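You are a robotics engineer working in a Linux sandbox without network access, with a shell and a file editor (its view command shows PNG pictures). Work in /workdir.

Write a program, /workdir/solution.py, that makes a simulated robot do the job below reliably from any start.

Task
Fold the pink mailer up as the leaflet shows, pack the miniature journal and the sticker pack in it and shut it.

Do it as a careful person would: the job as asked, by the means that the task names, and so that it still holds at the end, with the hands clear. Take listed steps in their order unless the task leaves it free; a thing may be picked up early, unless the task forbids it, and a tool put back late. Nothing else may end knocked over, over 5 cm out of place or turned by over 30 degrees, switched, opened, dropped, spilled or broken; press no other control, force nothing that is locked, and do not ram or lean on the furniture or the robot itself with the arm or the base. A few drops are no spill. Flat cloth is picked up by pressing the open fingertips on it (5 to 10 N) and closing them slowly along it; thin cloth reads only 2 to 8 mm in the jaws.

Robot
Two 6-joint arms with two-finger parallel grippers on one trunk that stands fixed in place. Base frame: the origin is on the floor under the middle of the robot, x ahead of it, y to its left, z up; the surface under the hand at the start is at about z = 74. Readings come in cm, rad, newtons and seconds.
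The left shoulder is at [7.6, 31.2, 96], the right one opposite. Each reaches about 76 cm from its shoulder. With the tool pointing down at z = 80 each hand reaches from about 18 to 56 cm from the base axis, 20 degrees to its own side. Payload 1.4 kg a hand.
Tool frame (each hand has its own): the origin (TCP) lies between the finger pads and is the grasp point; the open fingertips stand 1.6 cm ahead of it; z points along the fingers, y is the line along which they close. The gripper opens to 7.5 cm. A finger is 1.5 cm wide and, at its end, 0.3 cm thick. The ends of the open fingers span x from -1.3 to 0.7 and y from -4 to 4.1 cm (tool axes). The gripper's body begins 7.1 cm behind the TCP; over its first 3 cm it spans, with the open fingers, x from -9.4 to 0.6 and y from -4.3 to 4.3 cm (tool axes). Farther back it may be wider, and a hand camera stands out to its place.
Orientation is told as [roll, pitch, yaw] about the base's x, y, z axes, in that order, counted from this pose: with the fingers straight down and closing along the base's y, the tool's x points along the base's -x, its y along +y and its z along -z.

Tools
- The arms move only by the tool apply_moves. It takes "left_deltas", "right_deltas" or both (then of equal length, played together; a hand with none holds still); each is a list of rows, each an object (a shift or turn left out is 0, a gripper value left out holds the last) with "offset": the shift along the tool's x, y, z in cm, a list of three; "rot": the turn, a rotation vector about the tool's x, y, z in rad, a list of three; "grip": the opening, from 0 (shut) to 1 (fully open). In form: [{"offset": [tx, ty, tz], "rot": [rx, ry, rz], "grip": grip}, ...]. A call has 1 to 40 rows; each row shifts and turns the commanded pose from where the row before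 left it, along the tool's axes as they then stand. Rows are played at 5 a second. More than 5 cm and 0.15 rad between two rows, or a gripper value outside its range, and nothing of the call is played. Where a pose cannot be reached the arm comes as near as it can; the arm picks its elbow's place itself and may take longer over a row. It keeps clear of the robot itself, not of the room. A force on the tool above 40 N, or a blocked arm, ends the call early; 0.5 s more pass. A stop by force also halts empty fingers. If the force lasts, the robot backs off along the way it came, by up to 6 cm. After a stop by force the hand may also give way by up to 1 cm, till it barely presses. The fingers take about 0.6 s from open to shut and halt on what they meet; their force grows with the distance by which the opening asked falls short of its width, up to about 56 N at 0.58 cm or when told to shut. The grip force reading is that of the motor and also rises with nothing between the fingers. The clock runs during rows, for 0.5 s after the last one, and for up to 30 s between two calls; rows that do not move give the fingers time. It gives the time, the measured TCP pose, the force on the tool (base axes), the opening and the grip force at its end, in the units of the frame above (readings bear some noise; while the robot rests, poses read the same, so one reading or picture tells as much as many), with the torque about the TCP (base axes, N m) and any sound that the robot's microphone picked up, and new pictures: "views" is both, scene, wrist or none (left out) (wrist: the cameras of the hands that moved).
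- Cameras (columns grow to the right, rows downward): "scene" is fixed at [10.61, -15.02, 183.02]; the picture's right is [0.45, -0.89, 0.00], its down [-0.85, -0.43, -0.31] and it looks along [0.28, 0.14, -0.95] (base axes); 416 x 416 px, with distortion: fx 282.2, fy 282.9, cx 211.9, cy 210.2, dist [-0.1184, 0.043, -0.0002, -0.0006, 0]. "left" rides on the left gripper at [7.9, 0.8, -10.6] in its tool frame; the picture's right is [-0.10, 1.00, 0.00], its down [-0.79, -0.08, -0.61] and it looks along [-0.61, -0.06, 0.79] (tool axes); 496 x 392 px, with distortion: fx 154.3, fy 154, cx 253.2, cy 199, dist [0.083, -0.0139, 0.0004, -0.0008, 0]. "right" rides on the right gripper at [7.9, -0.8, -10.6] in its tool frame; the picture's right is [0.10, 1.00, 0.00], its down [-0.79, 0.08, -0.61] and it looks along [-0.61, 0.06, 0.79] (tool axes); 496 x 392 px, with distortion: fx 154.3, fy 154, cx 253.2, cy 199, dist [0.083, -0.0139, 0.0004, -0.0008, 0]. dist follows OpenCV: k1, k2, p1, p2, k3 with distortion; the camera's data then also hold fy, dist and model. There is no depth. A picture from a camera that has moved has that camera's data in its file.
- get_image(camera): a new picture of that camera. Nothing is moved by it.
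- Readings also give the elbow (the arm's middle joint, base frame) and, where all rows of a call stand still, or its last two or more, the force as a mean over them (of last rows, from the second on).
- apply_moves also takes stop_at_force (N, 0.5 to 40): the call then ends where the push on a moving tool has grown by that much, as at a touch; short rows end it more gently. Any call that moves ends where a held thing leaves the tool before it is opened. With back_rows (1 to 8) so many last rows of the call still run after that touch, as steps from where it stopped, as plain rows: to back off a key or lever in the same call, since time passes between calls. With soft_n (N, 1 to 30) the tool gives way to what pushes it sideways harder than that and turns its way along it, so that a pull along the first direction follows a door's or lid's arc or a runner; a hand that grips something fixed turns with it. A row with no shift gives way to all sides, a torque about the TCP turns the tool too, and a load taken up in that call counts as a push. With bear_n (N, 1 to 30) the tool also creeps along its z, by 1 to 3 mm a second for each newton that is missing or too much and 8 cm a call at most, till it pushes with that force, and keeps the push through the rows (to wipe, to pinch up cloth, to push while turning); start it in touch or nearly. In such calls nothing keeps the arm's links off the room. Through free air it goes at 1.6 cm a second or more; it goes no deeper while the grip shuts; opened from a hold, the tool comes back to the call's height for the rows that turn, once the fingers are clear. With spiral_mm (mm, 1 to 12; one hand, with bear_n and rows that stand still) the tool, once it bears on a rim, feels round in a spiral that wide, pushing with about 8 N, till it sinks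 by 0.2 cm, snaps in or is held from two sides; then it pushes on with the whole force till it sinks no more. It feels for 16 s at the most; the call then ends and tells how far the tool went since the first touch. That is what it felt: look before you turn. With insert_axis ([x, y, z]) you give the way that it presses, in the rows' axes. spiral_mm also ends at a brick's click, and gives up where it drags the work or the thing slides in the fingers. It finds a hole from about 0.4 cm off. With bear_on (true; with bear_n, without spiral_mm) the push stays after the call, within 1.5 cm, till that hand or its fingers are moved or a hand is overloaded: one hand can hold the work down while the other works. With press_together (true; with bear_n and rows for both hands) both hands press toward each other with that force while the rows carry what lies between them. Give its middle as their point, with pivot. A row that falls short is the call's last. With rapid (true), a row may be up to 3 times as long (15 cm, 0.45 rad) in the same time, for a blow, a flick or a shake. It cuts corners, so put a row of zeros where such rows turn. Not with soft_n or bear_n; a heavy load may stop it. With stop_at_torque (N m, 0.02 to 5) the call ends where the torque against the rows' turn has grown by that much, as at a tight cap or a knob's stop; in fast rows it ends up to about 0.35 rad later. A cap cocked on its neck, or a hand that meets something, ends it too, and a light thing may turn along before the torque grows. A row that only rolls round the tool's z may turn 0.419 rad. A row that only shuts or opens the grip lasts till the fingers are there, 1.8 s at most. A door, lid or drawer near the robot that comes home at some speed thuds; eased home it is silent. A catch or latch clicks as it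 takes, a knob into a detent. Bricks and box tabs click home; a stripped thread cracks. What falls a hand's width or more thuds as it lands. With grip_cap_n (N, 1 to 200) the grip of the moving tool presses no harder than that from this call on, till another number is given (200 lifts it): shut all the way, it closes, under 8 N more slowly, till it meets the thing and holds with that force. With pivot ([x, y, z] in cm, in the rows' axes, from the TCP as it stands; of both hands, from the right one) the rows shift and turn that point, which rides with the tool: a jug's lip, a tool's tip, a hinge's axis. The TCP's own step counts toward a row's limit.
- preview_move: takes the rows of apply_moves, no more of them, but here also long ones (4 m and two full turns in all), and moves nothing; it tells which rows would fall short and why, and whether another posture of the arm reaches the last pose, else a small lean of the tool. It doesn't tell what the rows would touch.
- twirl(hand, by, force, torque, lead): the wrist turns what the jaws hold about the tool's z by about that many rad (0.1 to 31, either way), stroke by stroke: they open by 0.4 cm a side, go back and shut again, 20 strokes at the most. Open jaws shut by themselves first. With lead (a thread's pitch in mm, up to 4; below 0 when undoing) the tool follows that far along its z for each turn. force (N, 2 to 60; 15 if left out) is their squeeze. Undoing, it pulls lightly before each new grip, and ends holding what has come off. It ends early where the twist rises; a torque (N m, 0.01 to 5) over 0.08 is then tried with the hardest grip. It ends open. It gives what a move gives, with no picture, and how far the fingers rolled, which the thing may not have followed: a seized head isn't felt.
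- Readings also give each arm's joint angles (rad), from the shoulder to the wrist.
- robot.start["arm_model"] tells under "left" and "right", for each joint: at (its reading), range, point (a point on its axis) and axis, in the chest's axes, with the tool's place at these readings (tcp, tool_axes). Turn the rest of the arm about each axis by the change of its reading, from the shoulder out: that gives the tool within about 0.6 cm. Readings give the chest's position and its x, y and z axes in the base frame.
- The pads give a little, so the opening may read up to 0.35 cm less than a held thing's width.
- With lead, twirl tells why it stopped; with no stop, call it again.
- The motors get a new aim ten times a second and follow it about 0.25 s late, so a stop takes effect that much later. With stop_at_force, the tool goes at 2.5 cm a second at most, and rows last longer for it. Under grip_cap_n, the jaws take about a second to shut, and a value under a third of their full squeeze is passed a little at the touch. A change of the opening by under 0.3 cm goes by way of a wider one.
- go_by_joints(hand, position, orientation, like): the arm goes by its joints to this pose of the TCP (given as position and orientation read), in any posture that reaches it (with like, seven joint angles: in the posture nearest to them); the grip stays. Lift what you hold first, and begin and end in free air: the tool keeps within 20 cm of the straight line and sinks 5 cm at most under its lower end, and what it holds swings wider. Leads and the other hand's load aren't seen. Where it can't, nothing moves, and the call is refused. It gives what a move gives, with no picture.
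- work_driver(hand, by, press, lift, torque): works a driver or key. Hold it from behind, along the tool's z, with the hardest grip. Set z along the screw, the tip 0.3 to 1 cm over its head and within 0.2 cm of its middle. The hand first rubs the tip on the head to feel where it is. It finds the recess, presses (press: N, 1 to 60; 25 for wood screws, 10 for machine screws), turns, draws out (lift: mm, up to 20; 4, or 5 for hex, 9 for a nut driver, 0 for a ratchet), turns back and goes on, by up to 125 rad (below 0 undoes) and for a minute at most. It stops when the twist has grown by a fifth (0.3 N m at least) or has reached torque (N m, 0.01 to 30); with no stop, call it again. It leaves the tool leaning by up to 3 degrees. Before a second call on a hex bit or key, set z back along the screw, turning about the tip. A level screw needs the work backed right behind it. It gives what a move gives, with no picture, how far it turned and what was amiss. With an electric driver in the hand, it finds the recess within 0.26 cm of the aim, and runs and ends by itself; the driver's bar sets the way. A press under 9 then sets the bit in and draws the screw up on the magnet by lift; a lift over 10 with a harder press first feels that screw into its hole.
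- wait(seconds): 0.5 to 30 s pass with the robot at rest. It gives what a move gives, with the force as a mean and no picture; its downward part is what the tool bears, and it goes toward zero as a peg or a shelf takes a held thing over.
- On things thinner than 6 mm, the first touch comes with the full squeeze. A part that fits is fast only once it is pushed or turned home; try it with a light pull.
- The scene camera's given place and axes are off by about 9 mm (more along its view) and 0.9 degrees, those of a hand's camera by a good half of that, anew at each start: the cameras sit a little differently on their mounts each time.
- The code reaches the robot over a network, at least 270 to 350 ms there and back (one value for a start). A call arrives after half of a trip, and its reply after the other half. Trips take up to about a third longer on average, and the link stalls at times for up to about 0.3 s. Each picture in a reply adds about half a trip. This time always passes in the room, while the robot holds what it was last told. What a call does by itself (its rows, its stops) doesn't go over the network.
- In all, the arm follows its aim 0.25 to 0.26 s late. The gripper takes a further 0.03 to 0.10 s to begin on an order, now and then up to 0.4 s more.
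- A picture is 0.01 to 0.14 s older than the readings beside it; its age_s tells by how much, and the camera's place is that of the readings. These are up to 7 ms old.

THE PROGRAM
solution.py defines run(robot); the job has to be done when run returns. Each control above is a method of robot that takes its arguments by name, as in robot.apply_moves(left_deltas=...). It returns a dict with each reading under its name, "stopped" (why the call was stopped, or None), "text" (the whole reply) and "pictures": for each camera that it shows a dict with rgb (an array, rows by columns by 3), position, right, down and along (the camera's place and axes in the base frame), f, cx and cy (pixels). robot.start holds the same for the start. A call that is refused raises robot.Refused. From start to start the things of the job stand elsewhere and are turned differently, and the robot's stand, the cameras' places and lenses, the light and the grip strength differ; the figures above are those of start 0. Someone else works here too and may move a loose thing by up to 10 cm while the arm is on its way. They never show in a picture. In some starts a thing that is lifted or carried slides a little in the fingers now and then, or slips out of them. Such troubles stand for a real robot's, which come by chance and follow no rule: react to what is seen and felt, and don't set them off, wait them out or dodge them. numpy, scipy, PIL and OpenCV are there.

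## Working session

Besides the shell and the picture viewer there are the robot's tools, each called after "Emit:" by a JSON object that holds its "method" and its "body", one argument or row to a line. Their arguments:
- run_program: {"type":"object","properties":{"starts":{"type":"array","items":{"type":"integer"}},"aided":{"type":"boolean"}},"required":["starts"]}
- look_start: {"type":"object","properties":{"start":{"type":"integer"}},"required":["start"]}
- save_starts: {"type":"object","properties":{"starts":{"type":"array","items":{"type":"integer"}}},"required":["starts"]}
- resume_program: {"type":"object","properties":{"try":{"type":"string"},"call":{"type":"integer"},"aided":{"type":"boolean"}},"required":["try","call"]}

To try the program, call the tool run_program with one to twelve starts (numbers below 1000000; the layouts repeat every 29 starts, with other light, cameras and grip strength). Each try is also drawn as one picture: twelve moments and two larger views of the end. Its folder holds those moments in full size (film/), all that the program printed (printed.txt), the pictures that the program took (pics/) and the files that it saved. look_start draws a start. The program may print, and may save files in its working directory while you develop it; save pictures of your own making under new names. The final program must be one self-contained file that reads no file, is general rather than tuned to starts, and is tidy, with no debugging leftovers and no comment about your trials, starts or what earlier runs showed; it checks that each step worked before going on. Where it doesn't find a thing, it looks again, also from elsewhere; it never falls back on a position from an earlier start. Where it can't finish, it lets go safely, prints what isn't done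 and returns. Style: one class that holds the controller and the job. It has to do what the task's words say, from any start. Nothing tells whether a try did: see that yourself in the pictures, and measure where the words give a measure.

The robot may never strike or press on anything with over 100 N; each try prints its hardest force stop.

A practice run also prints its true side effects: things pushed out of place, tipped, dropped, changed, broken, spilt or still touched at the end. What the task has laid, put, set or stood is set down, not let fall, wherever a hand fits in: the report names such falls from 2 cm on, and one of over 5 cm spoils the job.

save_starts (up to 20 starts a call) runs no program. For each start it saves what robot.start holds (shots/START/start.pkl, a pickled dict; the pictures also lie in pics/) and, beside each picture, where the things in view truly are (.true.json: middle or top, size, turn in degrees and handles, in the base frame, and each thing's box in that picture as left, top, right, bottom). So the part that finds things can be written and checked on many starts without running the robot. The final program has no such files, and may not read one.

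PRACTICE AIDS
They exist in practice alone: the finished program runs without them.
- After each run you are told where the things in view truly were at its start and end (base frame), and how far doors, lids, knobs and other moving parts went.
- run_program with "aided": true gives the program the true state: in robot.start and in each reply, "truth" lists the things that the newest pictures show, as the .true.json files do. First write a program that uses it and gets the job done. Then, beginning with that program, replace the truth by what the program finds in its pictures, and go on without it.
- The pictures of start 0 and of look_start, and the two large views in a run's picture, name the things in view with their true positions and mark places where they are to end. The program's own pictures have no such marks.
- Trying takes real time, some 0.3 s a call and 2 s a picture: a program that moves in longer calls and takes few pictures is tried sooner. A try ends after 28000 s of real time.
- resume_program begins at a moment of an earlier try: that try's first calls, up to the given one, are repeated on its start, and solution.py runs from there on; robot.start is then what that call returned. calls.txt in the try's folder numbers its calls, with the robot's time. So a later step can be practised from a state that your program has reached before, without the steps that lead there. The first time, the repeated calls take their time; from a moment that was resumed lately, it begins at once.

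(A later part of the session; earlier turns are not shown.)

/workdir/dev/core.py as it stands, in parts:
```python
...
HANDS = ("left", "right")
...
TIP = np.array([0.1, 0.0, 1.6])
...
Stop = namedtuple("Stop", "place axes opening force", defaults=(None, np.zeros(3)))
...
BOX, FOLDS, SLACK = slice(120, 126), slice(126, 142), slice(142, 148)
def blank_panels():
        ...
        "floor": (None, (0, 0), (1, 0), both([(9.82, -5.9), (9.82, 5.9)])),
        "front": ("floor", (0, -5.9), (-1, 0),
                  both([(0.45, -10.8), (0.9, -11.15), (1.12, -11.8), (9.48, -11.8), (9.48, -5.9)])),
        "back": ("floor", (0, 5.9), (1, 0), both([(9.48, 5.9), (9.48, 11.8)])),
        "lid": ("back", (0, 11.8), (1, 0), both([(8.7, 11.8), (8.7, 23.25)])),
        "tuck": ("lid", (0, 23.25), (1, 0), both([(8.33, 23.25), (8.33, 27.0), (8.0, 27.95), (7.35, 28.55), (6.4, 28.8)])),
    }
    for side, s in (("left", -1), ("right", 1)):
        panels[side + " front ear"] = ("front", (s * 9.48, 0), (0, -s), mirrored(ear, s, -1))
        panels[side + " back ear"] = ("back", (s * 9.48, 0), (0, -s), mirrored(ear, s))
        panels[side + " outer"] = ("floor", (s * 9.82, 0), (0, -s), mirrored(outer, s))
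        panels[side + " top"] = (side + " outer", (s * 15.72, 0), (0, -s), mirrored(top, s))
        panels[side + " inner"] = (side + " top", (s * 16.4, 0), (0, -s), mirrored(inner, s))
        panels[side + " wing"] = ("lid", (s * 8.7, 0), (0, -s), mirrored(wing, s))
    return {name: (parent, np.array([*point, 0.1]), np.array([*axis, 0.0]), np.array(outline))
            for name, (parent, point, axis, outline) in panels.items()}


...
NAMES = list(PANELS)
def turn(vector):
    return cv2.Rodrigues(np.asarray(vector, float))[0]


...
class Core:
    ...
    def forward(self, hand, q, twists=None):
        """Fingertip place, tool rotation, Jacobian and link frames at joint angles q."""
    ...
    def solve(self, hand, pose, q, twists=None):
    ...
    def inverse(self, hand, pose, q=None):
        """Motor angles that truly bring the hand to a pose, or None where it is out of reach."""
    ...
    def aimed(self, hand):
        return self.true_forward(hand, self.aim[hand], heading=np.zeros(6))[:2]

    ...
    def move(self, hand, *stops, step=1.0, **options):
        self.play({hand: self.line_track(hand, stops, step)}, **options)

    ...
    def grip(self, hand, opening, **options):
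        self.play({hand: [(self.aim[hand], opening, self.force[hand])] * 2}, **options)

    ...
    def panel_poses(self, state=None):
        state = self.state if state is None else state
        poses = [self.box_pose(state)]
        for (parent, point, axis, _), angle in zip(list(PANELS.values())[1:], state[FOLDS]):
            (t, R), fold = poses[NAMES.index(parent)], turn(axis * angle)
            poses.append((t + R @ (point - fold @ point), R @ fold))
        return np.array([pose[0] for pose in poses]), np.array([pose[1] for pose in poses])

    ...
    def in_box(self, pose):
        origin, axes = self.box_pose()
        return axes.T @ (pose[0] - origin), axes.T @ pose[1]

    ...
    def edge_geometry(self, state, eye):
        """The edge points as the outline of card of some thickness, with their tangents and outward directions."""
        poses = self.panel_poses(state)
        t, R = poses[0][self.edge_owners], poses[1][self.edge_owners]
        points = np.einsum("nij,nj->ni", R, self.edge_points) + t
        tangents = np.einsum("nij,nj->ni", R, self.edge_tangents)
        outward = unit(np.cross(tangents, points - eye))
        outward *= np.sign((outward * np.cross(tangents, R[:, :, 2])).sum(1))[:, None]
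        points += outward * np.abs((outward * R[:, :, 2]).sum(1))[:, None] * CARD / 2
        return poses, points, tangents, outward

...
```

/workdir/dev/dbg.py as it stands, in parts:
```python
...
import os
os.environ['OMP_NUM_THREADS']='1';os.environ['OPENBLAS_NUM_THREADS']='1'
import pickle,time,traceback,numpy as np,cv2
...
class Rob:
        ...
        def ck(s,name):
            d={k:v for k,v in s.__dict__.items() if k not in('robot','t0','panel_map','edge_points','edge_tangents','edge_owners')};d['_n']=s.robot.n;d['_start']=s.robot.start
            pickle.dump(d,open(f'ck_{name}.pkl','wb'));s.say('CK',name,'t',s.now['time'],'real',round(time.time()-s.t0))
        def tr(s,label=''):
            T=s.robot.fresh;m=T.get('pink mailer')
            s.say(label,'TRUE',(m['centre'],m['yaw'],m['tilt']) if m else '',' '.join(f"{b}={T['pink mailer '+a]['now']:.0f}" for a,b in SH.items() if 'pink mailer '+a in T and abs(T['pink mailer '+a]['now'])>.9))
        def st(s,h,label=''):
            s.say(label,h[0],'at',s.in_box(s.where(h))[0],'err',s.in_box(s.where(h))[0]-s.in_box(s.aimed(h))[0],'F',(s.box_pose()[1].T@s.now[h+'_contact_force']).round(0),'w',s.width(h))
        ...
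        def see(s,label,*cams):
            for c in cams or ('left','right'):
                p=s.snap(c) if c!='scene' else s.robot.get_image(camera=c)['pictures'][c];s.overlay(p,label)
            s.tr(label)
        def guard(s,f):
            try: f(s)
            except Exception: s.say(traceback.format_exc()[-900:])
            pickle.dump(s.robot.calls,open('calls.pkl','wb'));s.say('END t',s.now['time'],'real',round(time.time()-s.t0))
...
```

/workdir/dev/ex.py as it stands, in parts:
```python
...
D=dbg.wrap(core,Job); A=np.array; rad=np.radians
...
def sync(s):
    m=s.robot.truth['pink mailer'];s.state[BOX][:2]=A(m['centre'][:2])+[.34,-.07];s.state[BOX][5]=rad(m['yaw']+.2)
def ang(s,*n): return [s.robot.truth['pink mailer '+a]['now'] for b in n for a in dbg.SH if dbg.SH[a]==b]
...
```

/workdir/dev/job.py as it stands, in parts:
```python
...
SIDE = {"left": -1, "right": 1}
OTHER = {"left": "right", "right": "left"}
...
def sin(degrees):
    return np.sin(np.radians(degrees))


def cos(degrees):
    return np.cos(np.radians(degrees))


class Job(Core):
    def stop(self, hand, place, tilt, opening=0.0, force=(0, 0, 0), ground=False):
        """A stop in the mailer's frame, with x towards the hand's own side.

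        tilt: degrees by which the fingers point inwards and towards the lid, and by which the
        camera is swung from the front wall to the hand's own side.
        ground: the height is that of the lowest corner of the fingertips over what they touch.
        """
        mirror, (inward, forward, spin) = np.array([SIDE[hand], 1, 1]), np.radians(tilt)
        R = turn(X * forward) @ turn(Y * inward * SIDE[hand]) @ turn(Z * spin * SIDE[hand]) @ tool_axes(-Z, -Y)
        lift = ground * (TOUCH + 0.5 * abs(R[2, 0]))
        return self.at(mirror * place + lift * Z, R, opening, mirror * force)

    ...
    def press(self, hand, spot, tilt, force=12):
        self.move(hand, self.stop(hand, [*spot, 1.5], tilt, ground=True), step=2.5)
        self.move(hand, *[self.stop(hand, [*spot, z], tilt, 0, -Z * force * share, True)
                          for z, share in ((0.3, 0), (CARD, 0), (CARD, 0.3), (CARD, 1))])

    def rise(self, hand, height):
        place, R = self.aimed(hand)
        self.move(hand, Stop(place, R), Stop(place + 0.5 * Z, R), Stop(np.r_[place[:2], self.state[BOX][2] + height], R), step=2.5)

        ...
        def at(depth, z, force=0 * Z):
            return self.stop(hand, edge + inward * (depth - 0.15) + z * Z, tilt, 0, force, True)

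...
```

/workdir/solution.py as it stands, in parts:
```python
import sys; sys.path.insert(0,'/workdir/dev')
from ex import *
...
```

View /workdir/view/a.png

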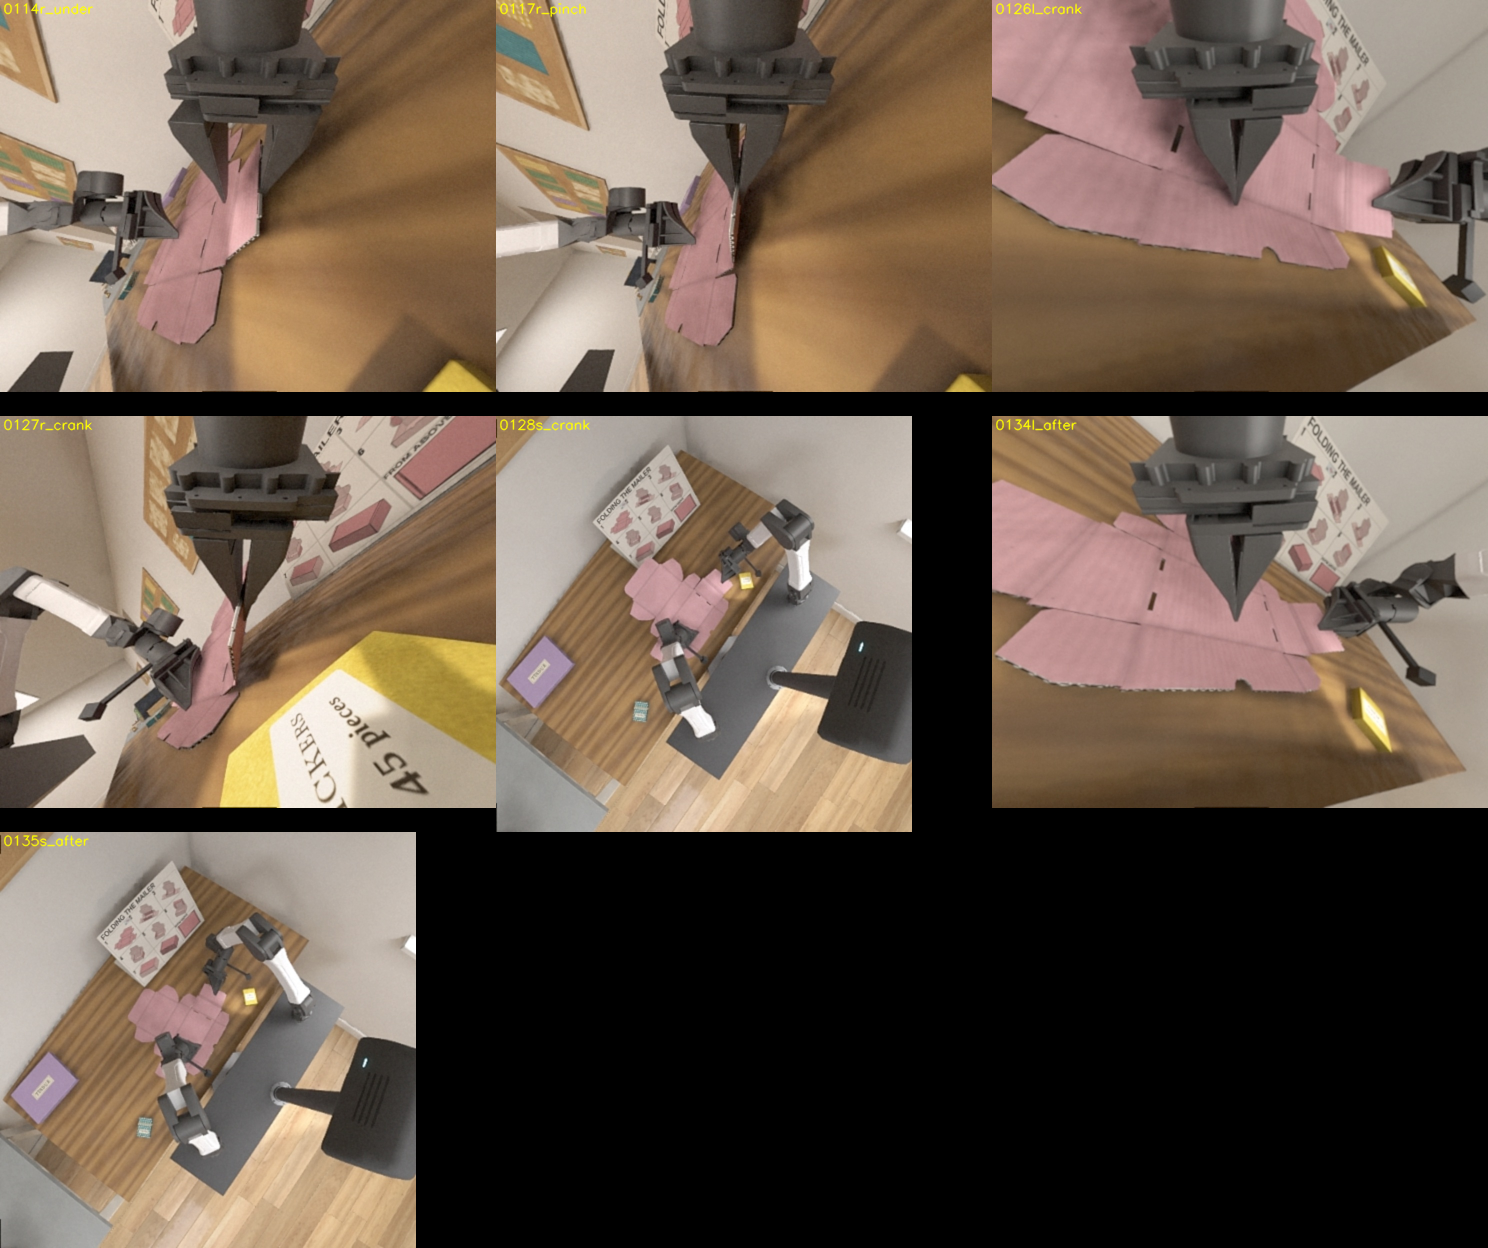

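```bash
cd /workdir; python3 -c "
import pickle,numpy as np
np.set_printoptions(precision=2,suppress=True)
d=pickle.load(open('shots/1/start.pkl','rb'))
for k,v in d['arm_model']['right'].items(): print(k,np.array(v).round(2).tolist())
print(d['chest position'])
"; cat dev/tops.py; cat dev/mont.py; python3 dev/tops.py; ls view
```

```text
at [0.52, 0.24, 0.0, 1.67, 1.23, 1.56, 0.51]
range [[-2.58, 3.02], [-1.54, 2.06], [0.0, 0.0], [0.03, 3.05], [-1.54, 1.54], [0.03, 3.11], [-2.06, 2.06]]
point [[6.0, -30.0, -4.09], [7.74, -29.01, 0.0], [7.74, -29.01, 0.0], [13.27, -25.84, 25.62], [35.06, -13.39, 23.06], [38.51, -11.41, 15.67], [35.07, -13.33, 12.13]]
axis [[0.0, 0.0, 1.0], [-0.5, 0.87, 0.0], [0.0, 0.0, 0.0], [-0.5, 0.87, 0.0], [-0.5, 0.87, 0.0], [-0.87, -0.5, -0.0], [-0.0, 0.01, -1.0]]
import sys; sys.path.insert(0,'dev')
from core import *
import pickle
T=[]
for i in range(30):
    st=pickle.load(open(f'shots/{i}/start.pkl','rb'));p=st['pictures']['scene']
    X,Y=np.meshgrid(np.arange(95,10,-.5),np.arange(65,-65,-.5),indexing='ij');P=np.stack([X,Y,0*X+74],-1)
    uv,ok=project(p,Core.given_camera(p),P);im=(sample(p['rgb'],uv)*ok[...,None]).astype(np.uint8)[...,::-1].copy()
    for x in (20,30,40,70):
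        for y in range(-60,61,10): cv2.circle(im,((65-y)*2,(95-x)*2),1,(0,255,0) if y else (255,255,0),-1)
    cv2.putText(im,str(i),(2,14),0,.5,(0,255,255),2);T.append(im)
cv2.imwrite('view/a.png',np.vstack([np.hstack(T[k:k+6]) for k in range(0,30,6)]))
import sys,cv2,numpy as np
# mont.py out cols scale [-r] files
a=sys.argv[1:]; out=a[0]; cols=int(a[1]); sc=float(a[2]); fs=a[3:]
rot=False
if fs[0]=='-r': rot=True; fs=fs[1:]
ims=[]
for f in fs:
    im=cv2.imread(f)
    if rot and 'scene' not in f: im=cv2.rotate(im,cv2.ROTATE_180)
    im=cv2.resize(im,None,fx=sc,fy=sc,interpolation=cv2.INTER_CUBIC if sc>1 else cv2.INTER_AREA)
    cv2.putText(im,f.split('/')[-1][:-4],(3,13),0,.45,(0,255,255),1,cv2.LINE_AA); ims.append(im)
H=max(i.shape[0] for i in ims);W=max(i.shape[1] for i in ims)
rows=(len(ims)+cols-1)//cols
o=np.zeros((rows*H,cols*W,3),np.uint8)
for k,i in enumerate(ims): o[k//cols*H:k//cols*H+i.shape[0],k%cols*W:k%cols*W+i.shape[1]]=i
cv2.imwrite(out,o)
a.pngTraceback (most recent call last):
  File "<string>", line 5, in <module>
    for k,v in d['arm_model']['right'].items(): print(k,np.array(v).round(2).tolist())
                                                        ~~~~~~~~~~~~~~~~~^^^
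numpy._core._exceptions._UFuncOutputCastingError: Cannot cast ufunc 'multiply' output from dtype('float64') to dtype('bool') with casting rule 'same_kind'
```

View /workdir/runs/030_start1/film.png

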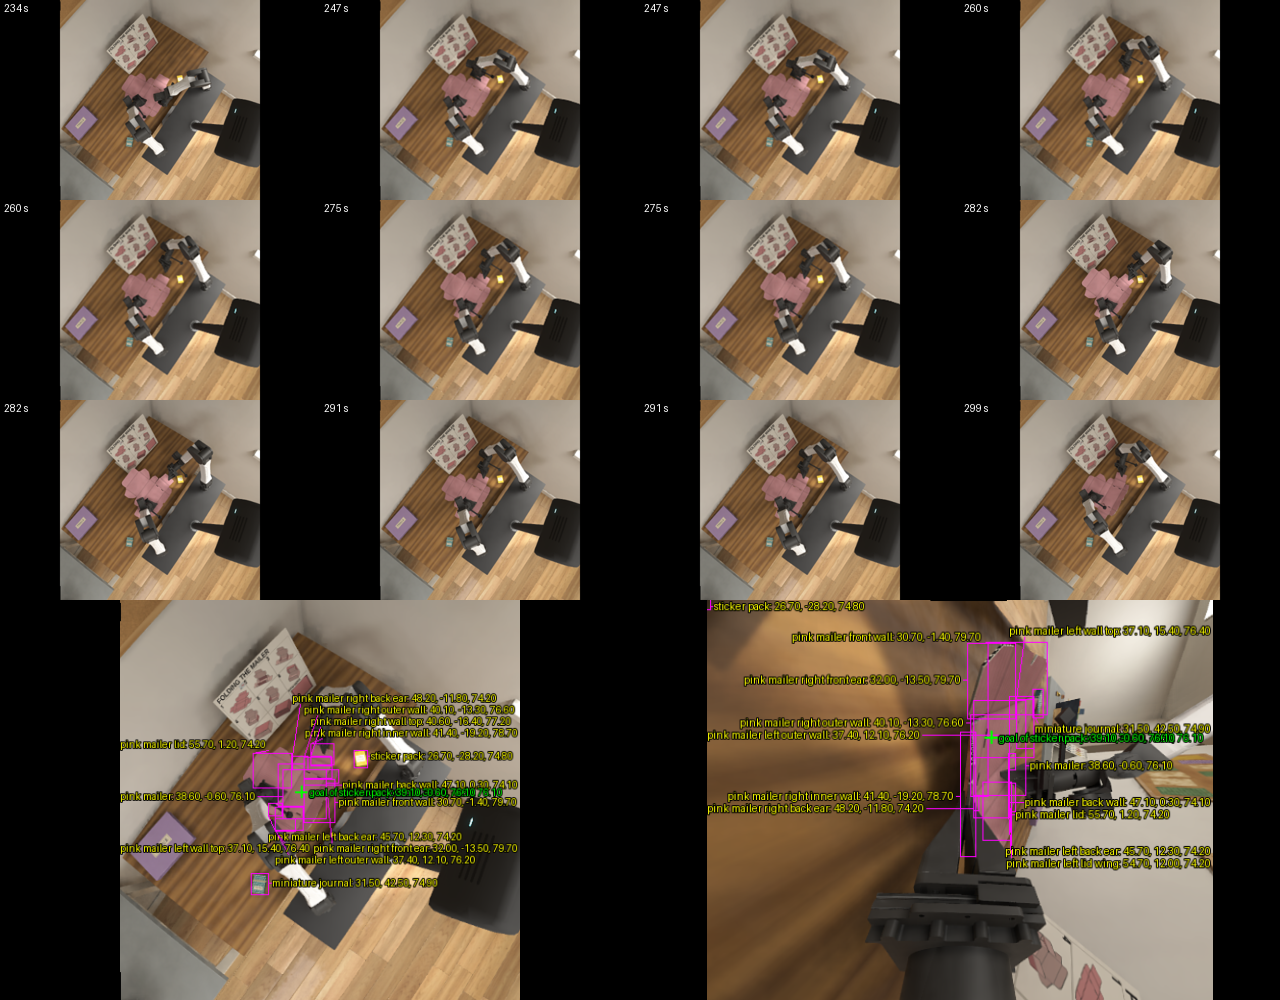

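View /workdir/view/a.png

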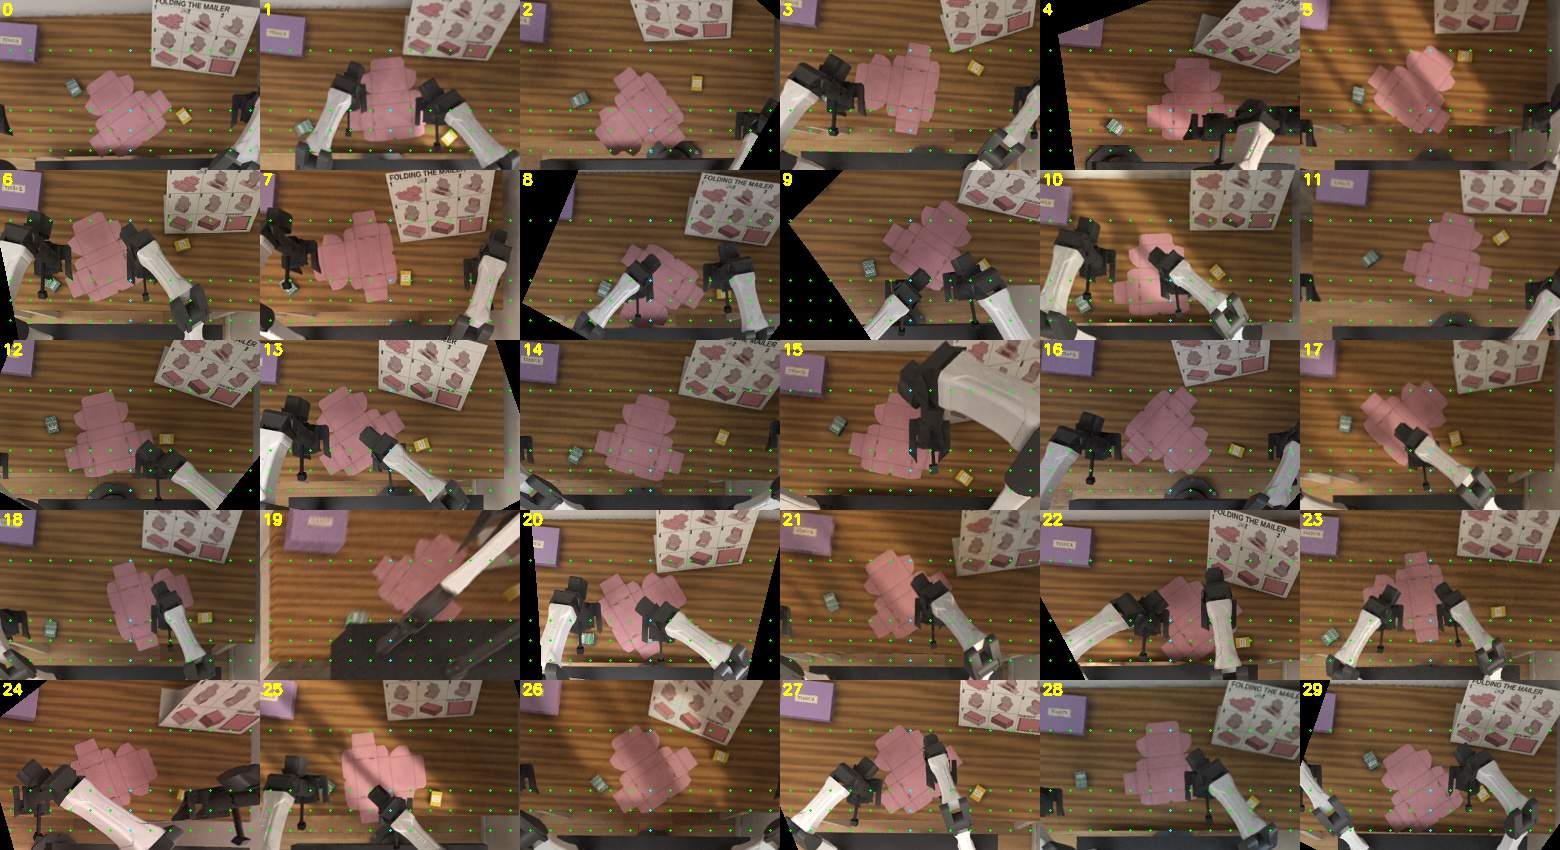

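```bash
cd /workdir; cat > dev/off.py <<'E'
"""Offline previewer: perfect tracking, clearance of the hands to panels, table and each other."""
import os
os.environ['OMP_NUM_THREADS']='1';os.environ['OPENBLAS_NUM_THREADS']='1'
import sys,pickle;sys.path.insert(0,'/workdir/dev')
from job import *
from scipy.spatial import ConvexHull
np.set_printoptions(precision=2,suppress=True,linewidth=200);A=np.array;rad=np.radians
class Fake:
    Refused=RuntimeError
    def __init__(s,n=1): s.start=pickle.load(open(f'/workdir/shots/{n}/start.pkl','rb'))
def sect(z,x0,t): return [[x,y,z] for x in (x0,.68) for y in (0,t)]
F1=A(sect(1.6,-.5,.165)+sect(-1.07,-3.2,.63))-TIP;F2=A(sect(-1.07,-3.2,.63)+sect(-5.2,-9.4,2.3)+sect(-7,-9.4,2.3))-TIP
BODY=A([[x,y,z] for x in(-9.4,.6) for y in(-5,5) for z in(-6.5,-10)])-TIP
EQ=[ConvexHull(p).equations for p in (F1,F2,BODY)]
def seg(P,a,b):
    a,b=A(a,float),A(b,float);u=np.clip((P-a)@(b-a)/((b-a)@(b-a)),0,1);return np.linalg.norm(P-a-u[:,None]*(b-a),axis=1)
class Off(Job):
    def __init__(s,x=39,y=0,yaw=-90):
        s.aim=None;Job.__init__(s,Fake());s.state[:120]=0;s.state[BOX]=[x,y,74,0,0,rad(yaw)];s.log=[]
        g=np.mgrid[-25:25:.3,-15:30:.3].reshape(2,-1).T;o=s.panel_map[((g[:,1]+15)*20+.5).astype(int),((g[:,0]+25)*20+.5).astype(int)]
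        s.pts=np.r_[np.c_[g[o>=0],np.full((o>=0).sum(),.1)],s.edge_points];s.own=np.r_[o[o>=0],s.edge_owners]
    def joints(s,h): return s.aim[h] if s.aim else Job.joints(s,h)
    def width(s,h): return s.opening[h]
    def set(s,**k):
        for n,a in k.items():
            n={'F':'front','B':'back','lid':'lid','tuck':'tuck'}.get(n) or {'L':'left ','R':'right '}[n[0]]+dict(fe='front ear',be='back ear',o='outer',t='top',i='inner',w='wing')[n[1:]]
            s.state[FOLDS.start+NAMES.index(n)-1]=rad(a)
    def caps(s,h,q):
        tip,R,J,fr=s.forward(h,q);T=lambda p:tip+R@(A(p)-TIP);sg=.8 if h=='left' else -.8
        return dict(cyl=(T([-4.45,0,-12]),fr[4][0]-J[3:,4]*((fr[4][0]-fr[5][0])@J[3:,4]),3.1),cam=(T([9,sg,-12.3]),T([9.6,sg,-13]),2.2),stalk=(T([-2,0,-13]),T([9,sg,-13]),.7),
            motor=(fr[4][0],fr[4][0]-2.5*J[3:,4],3.3),link=(fr[3][0],fr[4][0],3),fore=(fr[2][0],fr[3][0],3.5))
    def dist(s,h,q,w,P):
        tip,R=s.forward(h,q)[:2];L=(P-tip)@R;M=L.copy();M[:,1]=np.abs(M[:,1])-w/2
        d={n:(V@e[:,:3].T+e[:,3]).max(1) for n,V,e in zip(('tip','fing','body'),(M,M,L),EQ)}
        d.update({n:seg(P,a,b)-r for n,(a,b,r) in s.caps(h,q).items()});return d
    def cloud(s,h,q,w):
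        tip,R=s.forward(h,q)[:2];f=np.r_[F1,F2]+[0,w/2,0];L=np.r_[f,f*[1,-1,1],BODY,(BODY+np.roll(BODY,2,0))/2,(BODY+np.roll(BODY,4,0))/2]
        P=[tip+L@R.T];r=[0*L[:,0]];n=['finger']*2*len(f)+['body']*24
        for k,(a,b,c) in s.caps(h,q).items(): P.append(np.linspace(a,b,4));r.append([c]*4);n+=[k]*4
        return np.concatenate(P),np.concatenate(r),n
    def check(s,h,stop,label='',near=1.0,quiet=False):
        q=s.solve(h,stop,s.aim[h]);
        if q is None or not(0<q[2]<3.1): q=s.solve(h,stop,[.5*SIDE[h],.6,1.6,.6,1.57,0])
        if q is None:
            if not quiet: print(label,h[0],'NO IK')
            return None
        lim=s.chain[h]['range'];m=np.minimum(q-lim[:,0],lim[:,1]-q);s.aim[h]=q
        if stop.opening is not None: s.opening[h]=stop.opening
        t,R=s.panel_poses();P=np.einsum('nij,nj->ni',R[s.own],s.pts)+t[s.own];d=s.dist(h,q,s.opening[h],P);out=[];D=A(list(d.values()))
        for i,n in enumerate(NAMES):
            e=D[:,s.own==i].min(1)
            if e.min()<near: out.append(f"{n}:{list(d)[e.argmin()]} {e.min():.1f}")
        C,r,n=s.cloud(h,q,s.opening[h]);z=C[:,2]-r-74;k=np.argmin(z+99*(A(n)=='finger'))
        if z[k]<2.5: out.append(f'TABLE:{n[k]} {z[k]:.1f}')
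        if z[A(n)=='finger'].min()<0: out.append(f"TABLE:finger {z[A(n)=='finger'].min():.1f}")
        o=OTHER[h];e={k:(v-r).min() for k,v in s.dist(o,s.aim[o],s.opening[o],C).items()};k=min(e,key=e.get)
        if e[k]<3: out.append(f'OTHER:{k} {e[k]:.1f}')
        x=(C[:,0]-r)[A(n)!='fore']
        if x.min()<15: out.append(f'x {n[x.argmin()]} {x.min():.0f}')
        if m.min()<.15: out.append(f'JOINT{m.argmin()} {m.min():.2f}')
        if not quiet: print(label,h[0],s.in_box(stop)[0].round(1),'|',', '.join(out))
        return m.min()
E
python3 - <<'E'
import re
s=open('/workdir/dev/job.py').read()
s=s.replace("force=(0, 0, 0), ground=False):","force=(0, 0, 0), ground=False, finger=0):")
s=s.replace("""        return self.at(mirror * place + lift * Z, R, opening, mirror * force)""","""        return self.at(mirror * place + lift * Z + R[:, 1] * SIDE[hand] * finger * opening / 2, R, opening, mirror * force)""")
open('/workdir/dev/job.py','w').write(s)
E
cat > /tmp/t.py <<'E'
import sys;sys.path.insert(0,'/workdir/dev')
from off import *
for xc,yc in ((37,0),(44,0),(37,8)):
  s=Off(xc,yc)
  for h in HANDS:
    for lean in (35,45,55):
      out=[]
      for inpl in (0,15):
        ok=[]
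        for a in range(-60,61,5):
            p,R=s.stop(h,[19,-1,4.5],(lean,0,0))[:2];R=R@turn([0,-rad(inpl),0]);o=s.at([0,-np.sign(a)*5.9,.1],np.eye(3));Q=turn(o.axes[:,0]*rad(a))
            m=s.check(h,Stop(o.place+Q@(p-o.place),Q@R,0),quiet=True)
            if m is not None and m>.1:
                C,r,n=s.cloud(h,s.aim[h],0)
                if (C[:,2]-r).min()>74.8: ok.append(a)
        out.append((min(ok),max(ok)))
      print(xc,yc,h,lean,out)
E
python3 /tmp/t.py
```

```text
37 0 left 35 [(-30, 45), (-40, 30)]
37 0 left 45 [(-30, 45), (-45, 30)]
37 0 left 55 [(-30, 55), (-50, 35)]
37 0 right 35 [(-30, 45), (-40, 30)]
37 0 right 45 [(-30, 45), (-45, 30)]
37 0 right 55 [(-30, 55), (-50, 35)]
44 0 left 35 [(-20, 60), (-30, 45)]
44 0 left 45 [(-20, 60), (-35, 40)]
44 0 left 55 [(-20, 55), (-40, 35)]
44 0 right 35 [(-20, 60), (-30, 45)]
44 0 right 45 [(-20, 60), (-35, 40)]
44 0 right 55 [(-20, 55), (-40, 35)]
37 8 left 35 [(-25, 50), (-35, 35)]
37 8 left 45 [(-20, 60), (-40, 40)]
37 8 left 55 [(-20, 55), (-40, 35)]
37 8 right 35 [(-30, 45), (-45, 30)]
37 8 right 45 [(-35, 45), (-50, 35)]
37 8 right 55 [(-40, 50), (-55, 30)]
```

```bash
cd /workdir; cat > /tmp/t.py <<'E'
import sys;sys.path.insert(0,'/workdir/dev')
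from off import *
I=np.interp
for xc,yc in ((37,0),(44,0)):
  s=Off(xc,yc);print('=====',xc,yc)
  s.set(B=12,Rt=12);s.check('left',s.stop('left',[4,4,.6],(50,0,0)),'hold')
  for a in (18,40,65,90,115,140,160):
    s.set(F=a);r=I(a,[18,90,160],[5.8,5,5.2]);b=a-I(a,[18,40,90,160],[14,14,3,3])
    s.check('right',s.stop('right',[3,-5.9-r*cos(b),r*sin(b)+.1],(20,I(a,[40,140],[25,0]),90)),f'front {a}')
  s.set(F=86);s.check('right',s.stop('right',[14,-3,.6],(45,0,0)),'hold')
  for a in (14,25,40,65,90,115,140,153):
    s.set(B=a);r=I(a,[14,90,153],[12,12,8])
    s.check('left',s.stop('left',[I(a,[14,65],[12,7]),5.9+r*cos(a)+.8*sin(a),r*sin(a)-.8*cos(a)],(I(a,[14,40,115,153],[58,65,55,40]),I(a,[14,90,153],[25,10,10]),I(a,[14,40,90],[0,0,0]))),f'back {a}')
E
python3 /tmp/t.py
```

```text
===== 37 0
hold l [-4.   4.   0.6] | floor:tip 0.3, back:tip 0.7, left back ear:body 0.6, TABLE:body 2.0
front 18 r [  3.  -11.7   0.5] | front:tip 0.3, x link 13
front 40 r [  3.  -10.9   2.5] | front:tip 0.6, x link 14
front 65 r [ 3.  -8.8  4.5] | front:tip 0.3
front 90 r [ 3.  -6.2  5.1] | front:tip 0.1
front 115 r [ 3.  -4.   4.8] | front:tip 0.1
front 140 r [ 3.  -2.1  3.6] | front:tip 0.1
front 160 r [ 3.  -1.1  2.1] | front:tip 0.1
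hold r [14.  -3.   0.6] | right outer:tip 0.4
back 14 l [-12.   17.7   2.1] | left wing:tip -0.2, TABLE:body 2.0
back 25 l [-10.9  17.1   4.3] | left wing:tip -0.2
back 40 l [-9.5 15.6  7.1] | lid:tip 0.8, left wing:fing -0.6
back 65 l [-7.  11.7 10.5] | lid:tip -0.2, left wing:fing -1.1
back 90 l [-7.   6.7 12. ] | lid:tip -0.0, left wing:fing -0.5
back 115 l [-7.   2.2  9.8] | lid:tip 0.1, left wing:tip 0.3
back 140 l [-7.  -0.3  6.3] | lid:tip 0.2, left wing:tip 0.7
back 153 l [-7.  -0.9  4.3] | lid:tip 0.3, left wing:tip 0.9
===== 44 0
hold l [-4.   4.   0.6] | floor:tip 0.3, back:tip 0.7, left back ear:body 0.6, TABLE:body 2.0
front 18 r [  3.  -11.7   0.5] | front:tip 0.3
front 40 r [  3.  -10.9   2.5] | front:tip 0.6
front 65 r [ 3.  -8.8  4.5] | front:tip 0.3
front 90 r [ 3.  -6.2  5.1] | front:tip 0.1
front 115 r [ 3.  -4.   4.8] | front:tip 0.1
front 140 r [ 3.  -2.1  3.6] | front:tip 0.1
front 160 r [ 3.  -1.1  2.1] | front:tip 0.1
hold r [14.  -3.   0.6] | right outer:tip 0.4
back 14 l [-12.   17.7   2.1] | left wing:tip -0.2, TABLE:body 2.0
back 25 l [-10.9  17.1   4.3] | left wing:tip -0.2
back 40 l [-9.5 15.6  7.1] | lid:tip 0.8, left wing:fing -0.6
back 65 l [-7.  11.7 10.5] | lid:tip -0.2, left wing:fing -1.1
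back 90 l [-7.   6.7 12. ] | lid:tip -0.0, left wing:fing -0.5
back 115 l [-7.   2.2  9.8] | lid:tip 0.1, left wing:tip 0.3
back 140 l [-7.  -0.3  6.3] | lid:tip 0.2, left wing:tip 0.7
back 153 l [-7.  -0.9  4.3] | lid:tip 0.3, left wing:tip 0.9
```

```bash
cd /workdir; cat > solution.py <<'E'
import sys; sys.path.insert(0,'/workdir/dev')
from ex import *
I=np.interp
def exp(s):
    h='right';T=(50,5,0)
    def low(x,z,w): return s.stop(h,[x,-1,z],T,w,finger=1)
    s.move(h,low(23.5,.55,3),low(20.1,.55,3),low(19.3,2.5,3),low(18.9,4,1.5),low(18.9,4,0));s.grip(h,0);s.st(h);s.tr()
    s.rise('left',3)
    for sg,top in ((-1,34),(1,27)):
        s.press('left',[3,sg*7],(35,0,0),15);p,R=s.aimed(h);o=s.at([0,sg*5.9,.1],np.eye(3));ax=-sg*o.axes[:,0]
        def at(a): Q=turn(ax*rad(a));return Stop(o.place+Q@(p-o.place),Q@R)
        while s.inverse(h,at(top)) is None: top-=2
        s.move(h,*[at(top*u) for u in (.25,.5,.75,1)]);s.tr(top);s.move(h,at(top*.75),at(top*.5));s.rise('left',5);s.move(h,at(top*.25),at(0));s.tr()
    s.move(h,low(18.9,4,3),low(20,1.2,3),low(24,1.2,3),s.stop(h,[24,-3,6],(30,5,0),0));s.tr();sync(s);s.ck('cranked')
    s.press('left',[4,3.5],(45,0,0),18)
    def fr(a,r,F=0*Z): return s.stop(h,[3,-5.9-r*cos(a),r*sin(a)+.1],(20,I(a,[30,140],[25,0]),90),0,F)
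    s.move(h,s.stop(h,[3,-13,5],(20,25,90)),step=2.5);s.move(h,fr(4,7));s.st(h)
    for a,r in ((4.5,5.6),(15,5.4),(30,5.2),(50,5),(70,5),(90,5),(110,5),(130,5),(145,5.1),(157,5.2)):
        s.move(h,fr(a,r,I(a,[4,15],[0,3])*A([0,sin(a),cos(a)])+I(a,[20,50],[4,0])*A([0,cos(a),-sin(a)])),step=.7);s.st(h,(a,ang(s,'F','B')))
    s.see('fover','left','right');s.move(h,*[fr(a,5.2) for a in (145,130,115,100,85,70)],s.stop(h,[8,-9,9],(20,10,60)));s.tr();sync(s);s.rise('left',9);s.ck('front')
    s.move(h,s.stop(h,[17,-2,9],(45,0,0)),step=2.5);s.press(h,[14,-2],(45,0,0),22);h='left'
    def bk(a,F=0):
        r=I(a,[14,90,153],[12,12,7])
        return s.stop(h,[I(a,[14,65],[11.8,7]),5.9+r*cos(a)+.8*sin(a),r*sin(a)-.8*cos(a)],(I(a,[14,40,115,153],[56,65,55,40]),I(a,[14,90,153],[20,10,10]),0),0,F*24/r*A([0,-sin(a),cos(a)]))
    s.move(h,s.stop(h,[17,17,7],(50,15,0)),s.stop(h,[16,17.9,1],(55,20,0)),step=2.5);s.see('lid','left')
    for a in (8,20,35,50,65,80,95,110,125,140,152,160):
        s.move(h,bk(a,a>10));s.st(h,a);s.tr()
    s.see('bover','left','right');s.move(h,*[bk(a) for a in (150,135,120,105,90,75,65)],s.stop(h,[18,12,10],(55,15,0)));s.rise('right',9);sync(s);s.see('back','left','right');s.ck('back')
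def run(robot): D(robot,'/workdir/runs/030_start1/ck_set.pkl').guard(exp)
E
```

```text
(no output)
```

Emit:
{"method": "resume_program", "body": {
  "try": "030_start1",
  "call": 112,
  "aided": true
}}

```text
start 1: the program ran to its end; ended at 305 s after 20 calls; force stops 0; side effects: mailer is still touched; picture: runs/031_start1/film.png
truly, at the start (base frame, cm): pink mailer middle [37.6, -0.7, 74.1], turned -84.0 degrees; miniature journal middle [31.5, 42.5, 74.9], turned 28.0 degrees; pink mailer inside top [38.0, -0.7, 74.3], turned -84.0 degrees; sticker pack middle [26.7, -28.2, 74.8], turned 44.0 degrees; pink mailer right front ear middle [30.2, -13.7, 74.1], turned to -0.0 degrees (shut 90.0, open 0.0); pink mailer left inner wall middle [35.6, 18.5, 74.1], turned to 0.0 degrees (shut 90.0, open 0.0); pink mailer left wall top middle [35.9, 15.3, 74.1], turned to 0.0 degrees (shut 90.0, open 0.0); pink mailer left outer wall middle [36.2, 12.0, 74.1], turned to -0.0 degrees (shut 90.0, open 0.0); pink mailer right outer wall middle [38.9, -13.4, 74.1], turned to -0.0 degrees (shut 90.0, open 0.0); pink mailer right wall top middle [39.2, -16.7, 74.1], turned to 0.0 degrees (shut 90.0, open 0.0); pink mailer right inner wall middle [39.6, -19.9, 74.1], turned to 0.0 degrees (shut 90.0, open 0.0); pink mailer left front ear middle [27.6, 10.4, 74.1], turned to -0.0 degrees (shut 90.0, open 0.0); pink mailer left back ear middle [45.0, 12.2, 74.1], turned to 0.0 degrees (shut 90.0, open 0.0); pink mailer front wall middle [28.8, -1.6, 74.1], turned to 0.0 degrees (shut 90.0, open 0.0); pink mailer right back ear middle [47.5, -11.8, 74.1], turned to 0.0 degrees (shut 90.0, open 0.0); pink mailer left lid wing middle [54.0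, 11.9, 74.1], turned to 0.0 degrees (shut 90.0, open 0.0)
truly, at the end (base frame, cm): pink mailer middle [37.1, -0.1, 74.1], turned -84.0 degrees; miniature journal middle [31.5, 42.5, 74.9], turned 28.0 degrees; pink mailer inside top [37.5, 0.0, 74.3], turned -84.0 degrees; sticker pack middle [26.7, -28.2, 74.8], turned 44.0 degrees; pink mailer back wall middle [45.9, 0.8, 74.5], turned to 6.1 degrees (shut 90.0, open 0.0); pink mailer front wall middle [28.4, -1.0, 74.7], turned to 10.6 degrees (shut 90.0, open 0.0); pink mailer left outer wall middle [35.8, 12.6, 74.2], turned to 0.6 degrees (shut 90.0, open 0.0); pink mailer left back ear middle [44.5, 12.9, 74.5], turned to 1.3 degrees (shut 90.0, open 0.0); pink mailer right front ear middle [29.8, -13.0, 74.7], turned to 0.1 degrees (shut 90.0, open 0.0); pink mailer left wall top middle [35.4, 15.9, 74.2], turned to 0.4 degrees (shut 90.0, open 0.0); pink mailer left front ear middle [27.2, 11.0, 74.7], turned to 0.8 degrees (shut 90.0, open 0.0); pink mailer left inner wall middle [35.1, 19.1, 74.3], turned to 0.3 degrees (shut 90.0, open 0.0); pink mailer lid middle [54.5, 1.7, 75.4], turned to -0.1 degrees (shut 90.0, open 0.0); pink mailer left lid wing middle [53.5, 12.6, 75.4], turned to 1.4 degrees (shut 90.0, open 0.0); pink mailer right outer wall middle [38.5, -12.8, 74.4], turned to 4.3 degrees (shut 90.0, open 0.0); pink mailer right back ear middle [47.0, -11.2, 74.5], turned to 0.1 degrees (shut 90.0, open 0.0)
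truly, parts that move: pink mailer right front ear turns from 90 (shut) to 0 (open) degrees: -0 at the start, -0 to 0.1 on the way, 0.1 at the end; pink mailer left inner wall turns from 90 (shut) to 0 (open) degrees: 0 at the start, 0 to 0.3 on the way, 0.3 at the end; pink mailer left wall top turns from 90 (shut) to 0 (open) degrees: 0 at the start, 0 to 0.4 on the way, 0.4 at the end; pink mailer left outer wall turns from 90 (shut) to 0 (open) degrees: -0 at the start, -0 to 4.5 on the way, 0.6 at the end; pink mailer right outer wall turns from 90 (shut) to 0 (open) degrees: -0 at the start, -0 to 18.3 on the way, 4.3 at the end; pink mailer right wall top turns from 90 (shut) to 0 (open) degrees: 0 at the start, 0 to 35.4 on the way, 13.8 at the end; pink mailer right inner wall turns from 90 (shut) to 0 (open) degrees: 0 at the start, -1 to 14.3 on the way, 0.7 at the end; pink mailer left front ear turns from 90 (shut) to 0 (open) degrees: -0 at the start, -0 to 0.8 on the way, 0.8 at the end
```

```bash
cd /workdir; dev/L; dev/V 4 .4 0
```

```text
/workdir/runs/031_start1
[114]  r at [18.63 -1.25  4.  ] err [-0.27 -0.25  0.  ] F [-6. -4.  2.] w 0.22
[114]  TRUE ([38.6, -0.5, 74.1], -86.0, 0) Ro=16 Rt=19 Ri=4
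[118] 34 TRUE ([37.0, -1.3, 76.9], -88.0, 28) F=28 Lo=4 Ro=14 Rt=22 Ri=5
[121]  TRUE ([38.5, -0.6, 74.6], -84.0, 3) F=11 Ro=11 Rt=22 Ri=6
[124] 27 TRUE ([38.8, -0.9, 76.5], -83.0, 24) F=11 B=24 Lo=3 Ro=14 Rt=20 Ri=4
[127]  TRUE ([37.2, -0.7, 74.4], -83.0, 1) B=7 Lo=1 Ro=12 Rt=22 Ri=5
[128]  TRUE ([37.2, -0.1, 74.6], -84.0, 4) B=6 Lbe=1 Lw=1 Ro=4 Rt=14
[128] CK cranked t 294.5 real 76
[132] TEXT right hand out of reach, approached as far as the arm can: row 1 (row 1: the arm would meet the robot's body; short by 0.7 cm and 0.0 rad)
[132] Traceback (most recent call last):
  File "/workdir/dev/dbg.py", line 63, in guard
    try: f(s)
         ~^^^
  File "solution.py", line 17, in exp
    s.move(h,s.stop(h,[3,-13,5],(20,25,90)),step=2.5);s.move(h,fr(4,7));s.st(h)
                                                      ~~~~~~^^^^^^^^^^^
  File "/workdir/dev/core.py", line 315, in move
    self.play({hand: self.line_track(hand, stops, step)}, **options)
    ~~~~~~~~~^^^^^^^^^^^^^^^^^^^^^^^^^^^^^^^^^^^^^^^^^^^^^^^^^^^^^^^
  File "/workdir/dev/core.py", line 238, in play
    self.after_move(tracks)
    ~~~~~~~~~~~~~~~^^^^^^^^
  File "/workdir/dev/core.py", line 246, in after_move
    raise Trouble(f"a move ended early ({self.now['stopped'] or short[0]})")
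core.Trouble: a move ended early (right hand out of reach, approached as far as the arm can: row 1 (row 1: the arm would meet the robot's body; short by 0.7 cm and 0.0 rad))
[132] END t 304.9 real 96ls: cannot access '/workdir/runs/031_start1/ov/0*.jpg': No such file or directory
Traceback (most recent call last):
  File "/workdir/dev/mont.py", line 5, in <module>
    if fs[0]=='-r': rot=True; fs=fs[1:]
       ~~^^^
IndexError: list index out of range
```

View /workdir/view/a.png

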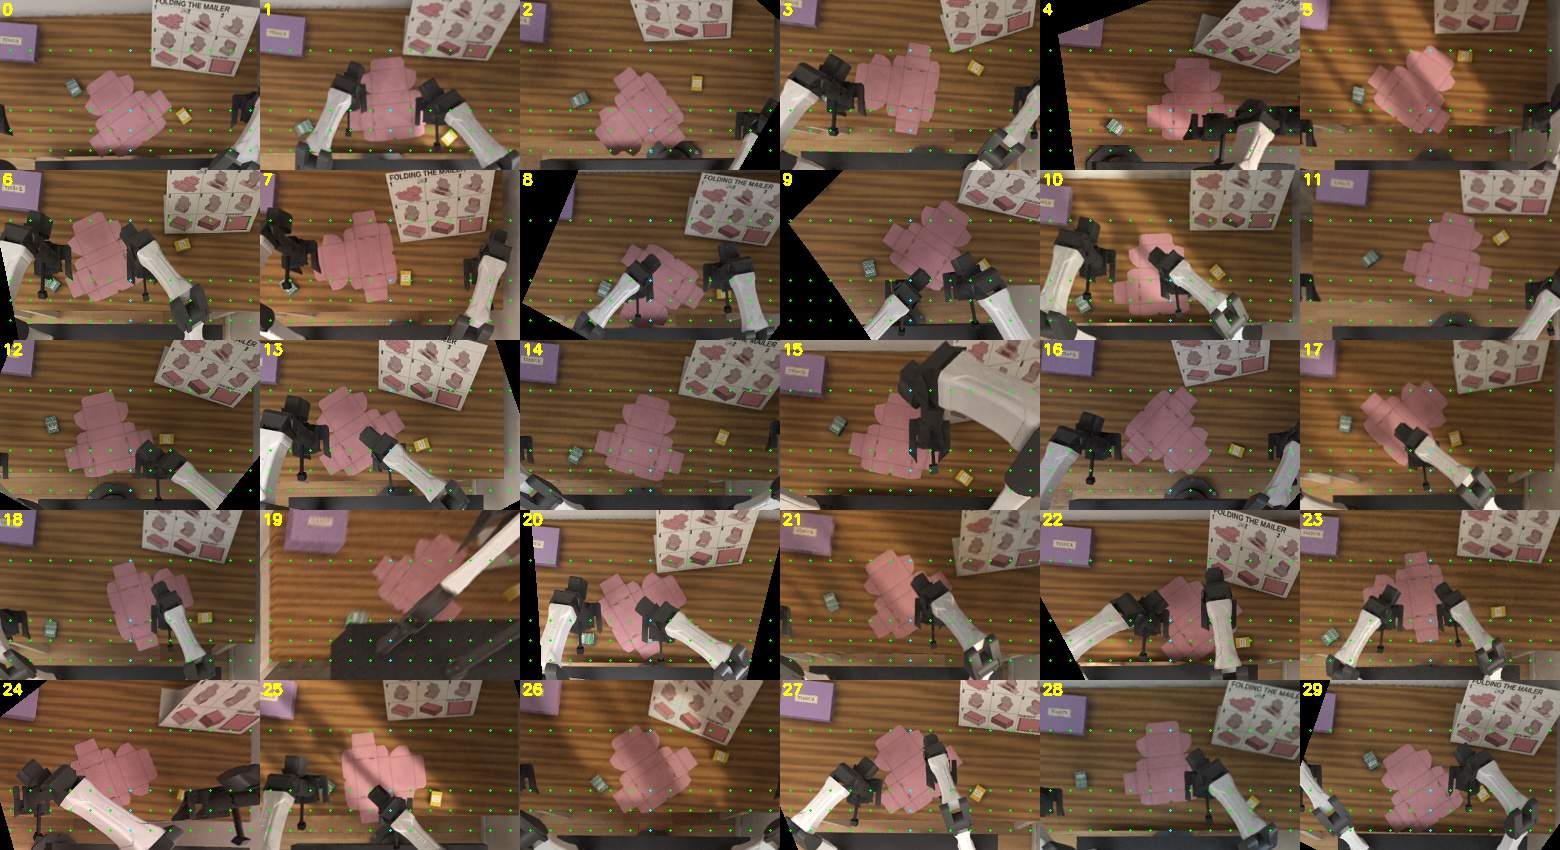

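```bash
cd /workdir; sed -i 's|^python3|python3 -c "import cv2,numpy;cv2.imwrite(\\"/workdir/view/a.png\\",numpy.zeros((8,8),numpy.uint8))"; [ -z "${F// /}" ] \|\| python3|; s|\*.jpg)|*.jpg 2>/dev/null)|' dev/V
python3 - <<'E'
s=open('/workdir/solution.py').read()
a=s.index("    h='right';T=");b=s.index("    s.press('left',[4,3.5]")
s=s[:a]+"    h='right'\n"+s[b:]
s=s.replace("[25,0]),90)","[14,0]),90)").replace("(20,25,90)","(20,14,90)").replace("030_start1/ck_set","031_start1/ck_cranked").replace("fr(4,7)","fr(3.3,7)").replace("(4.5,5.6)","(4,5.6)")
open('/workdir/solution.py','w').write(s)
E
```

```text
(no output)
```

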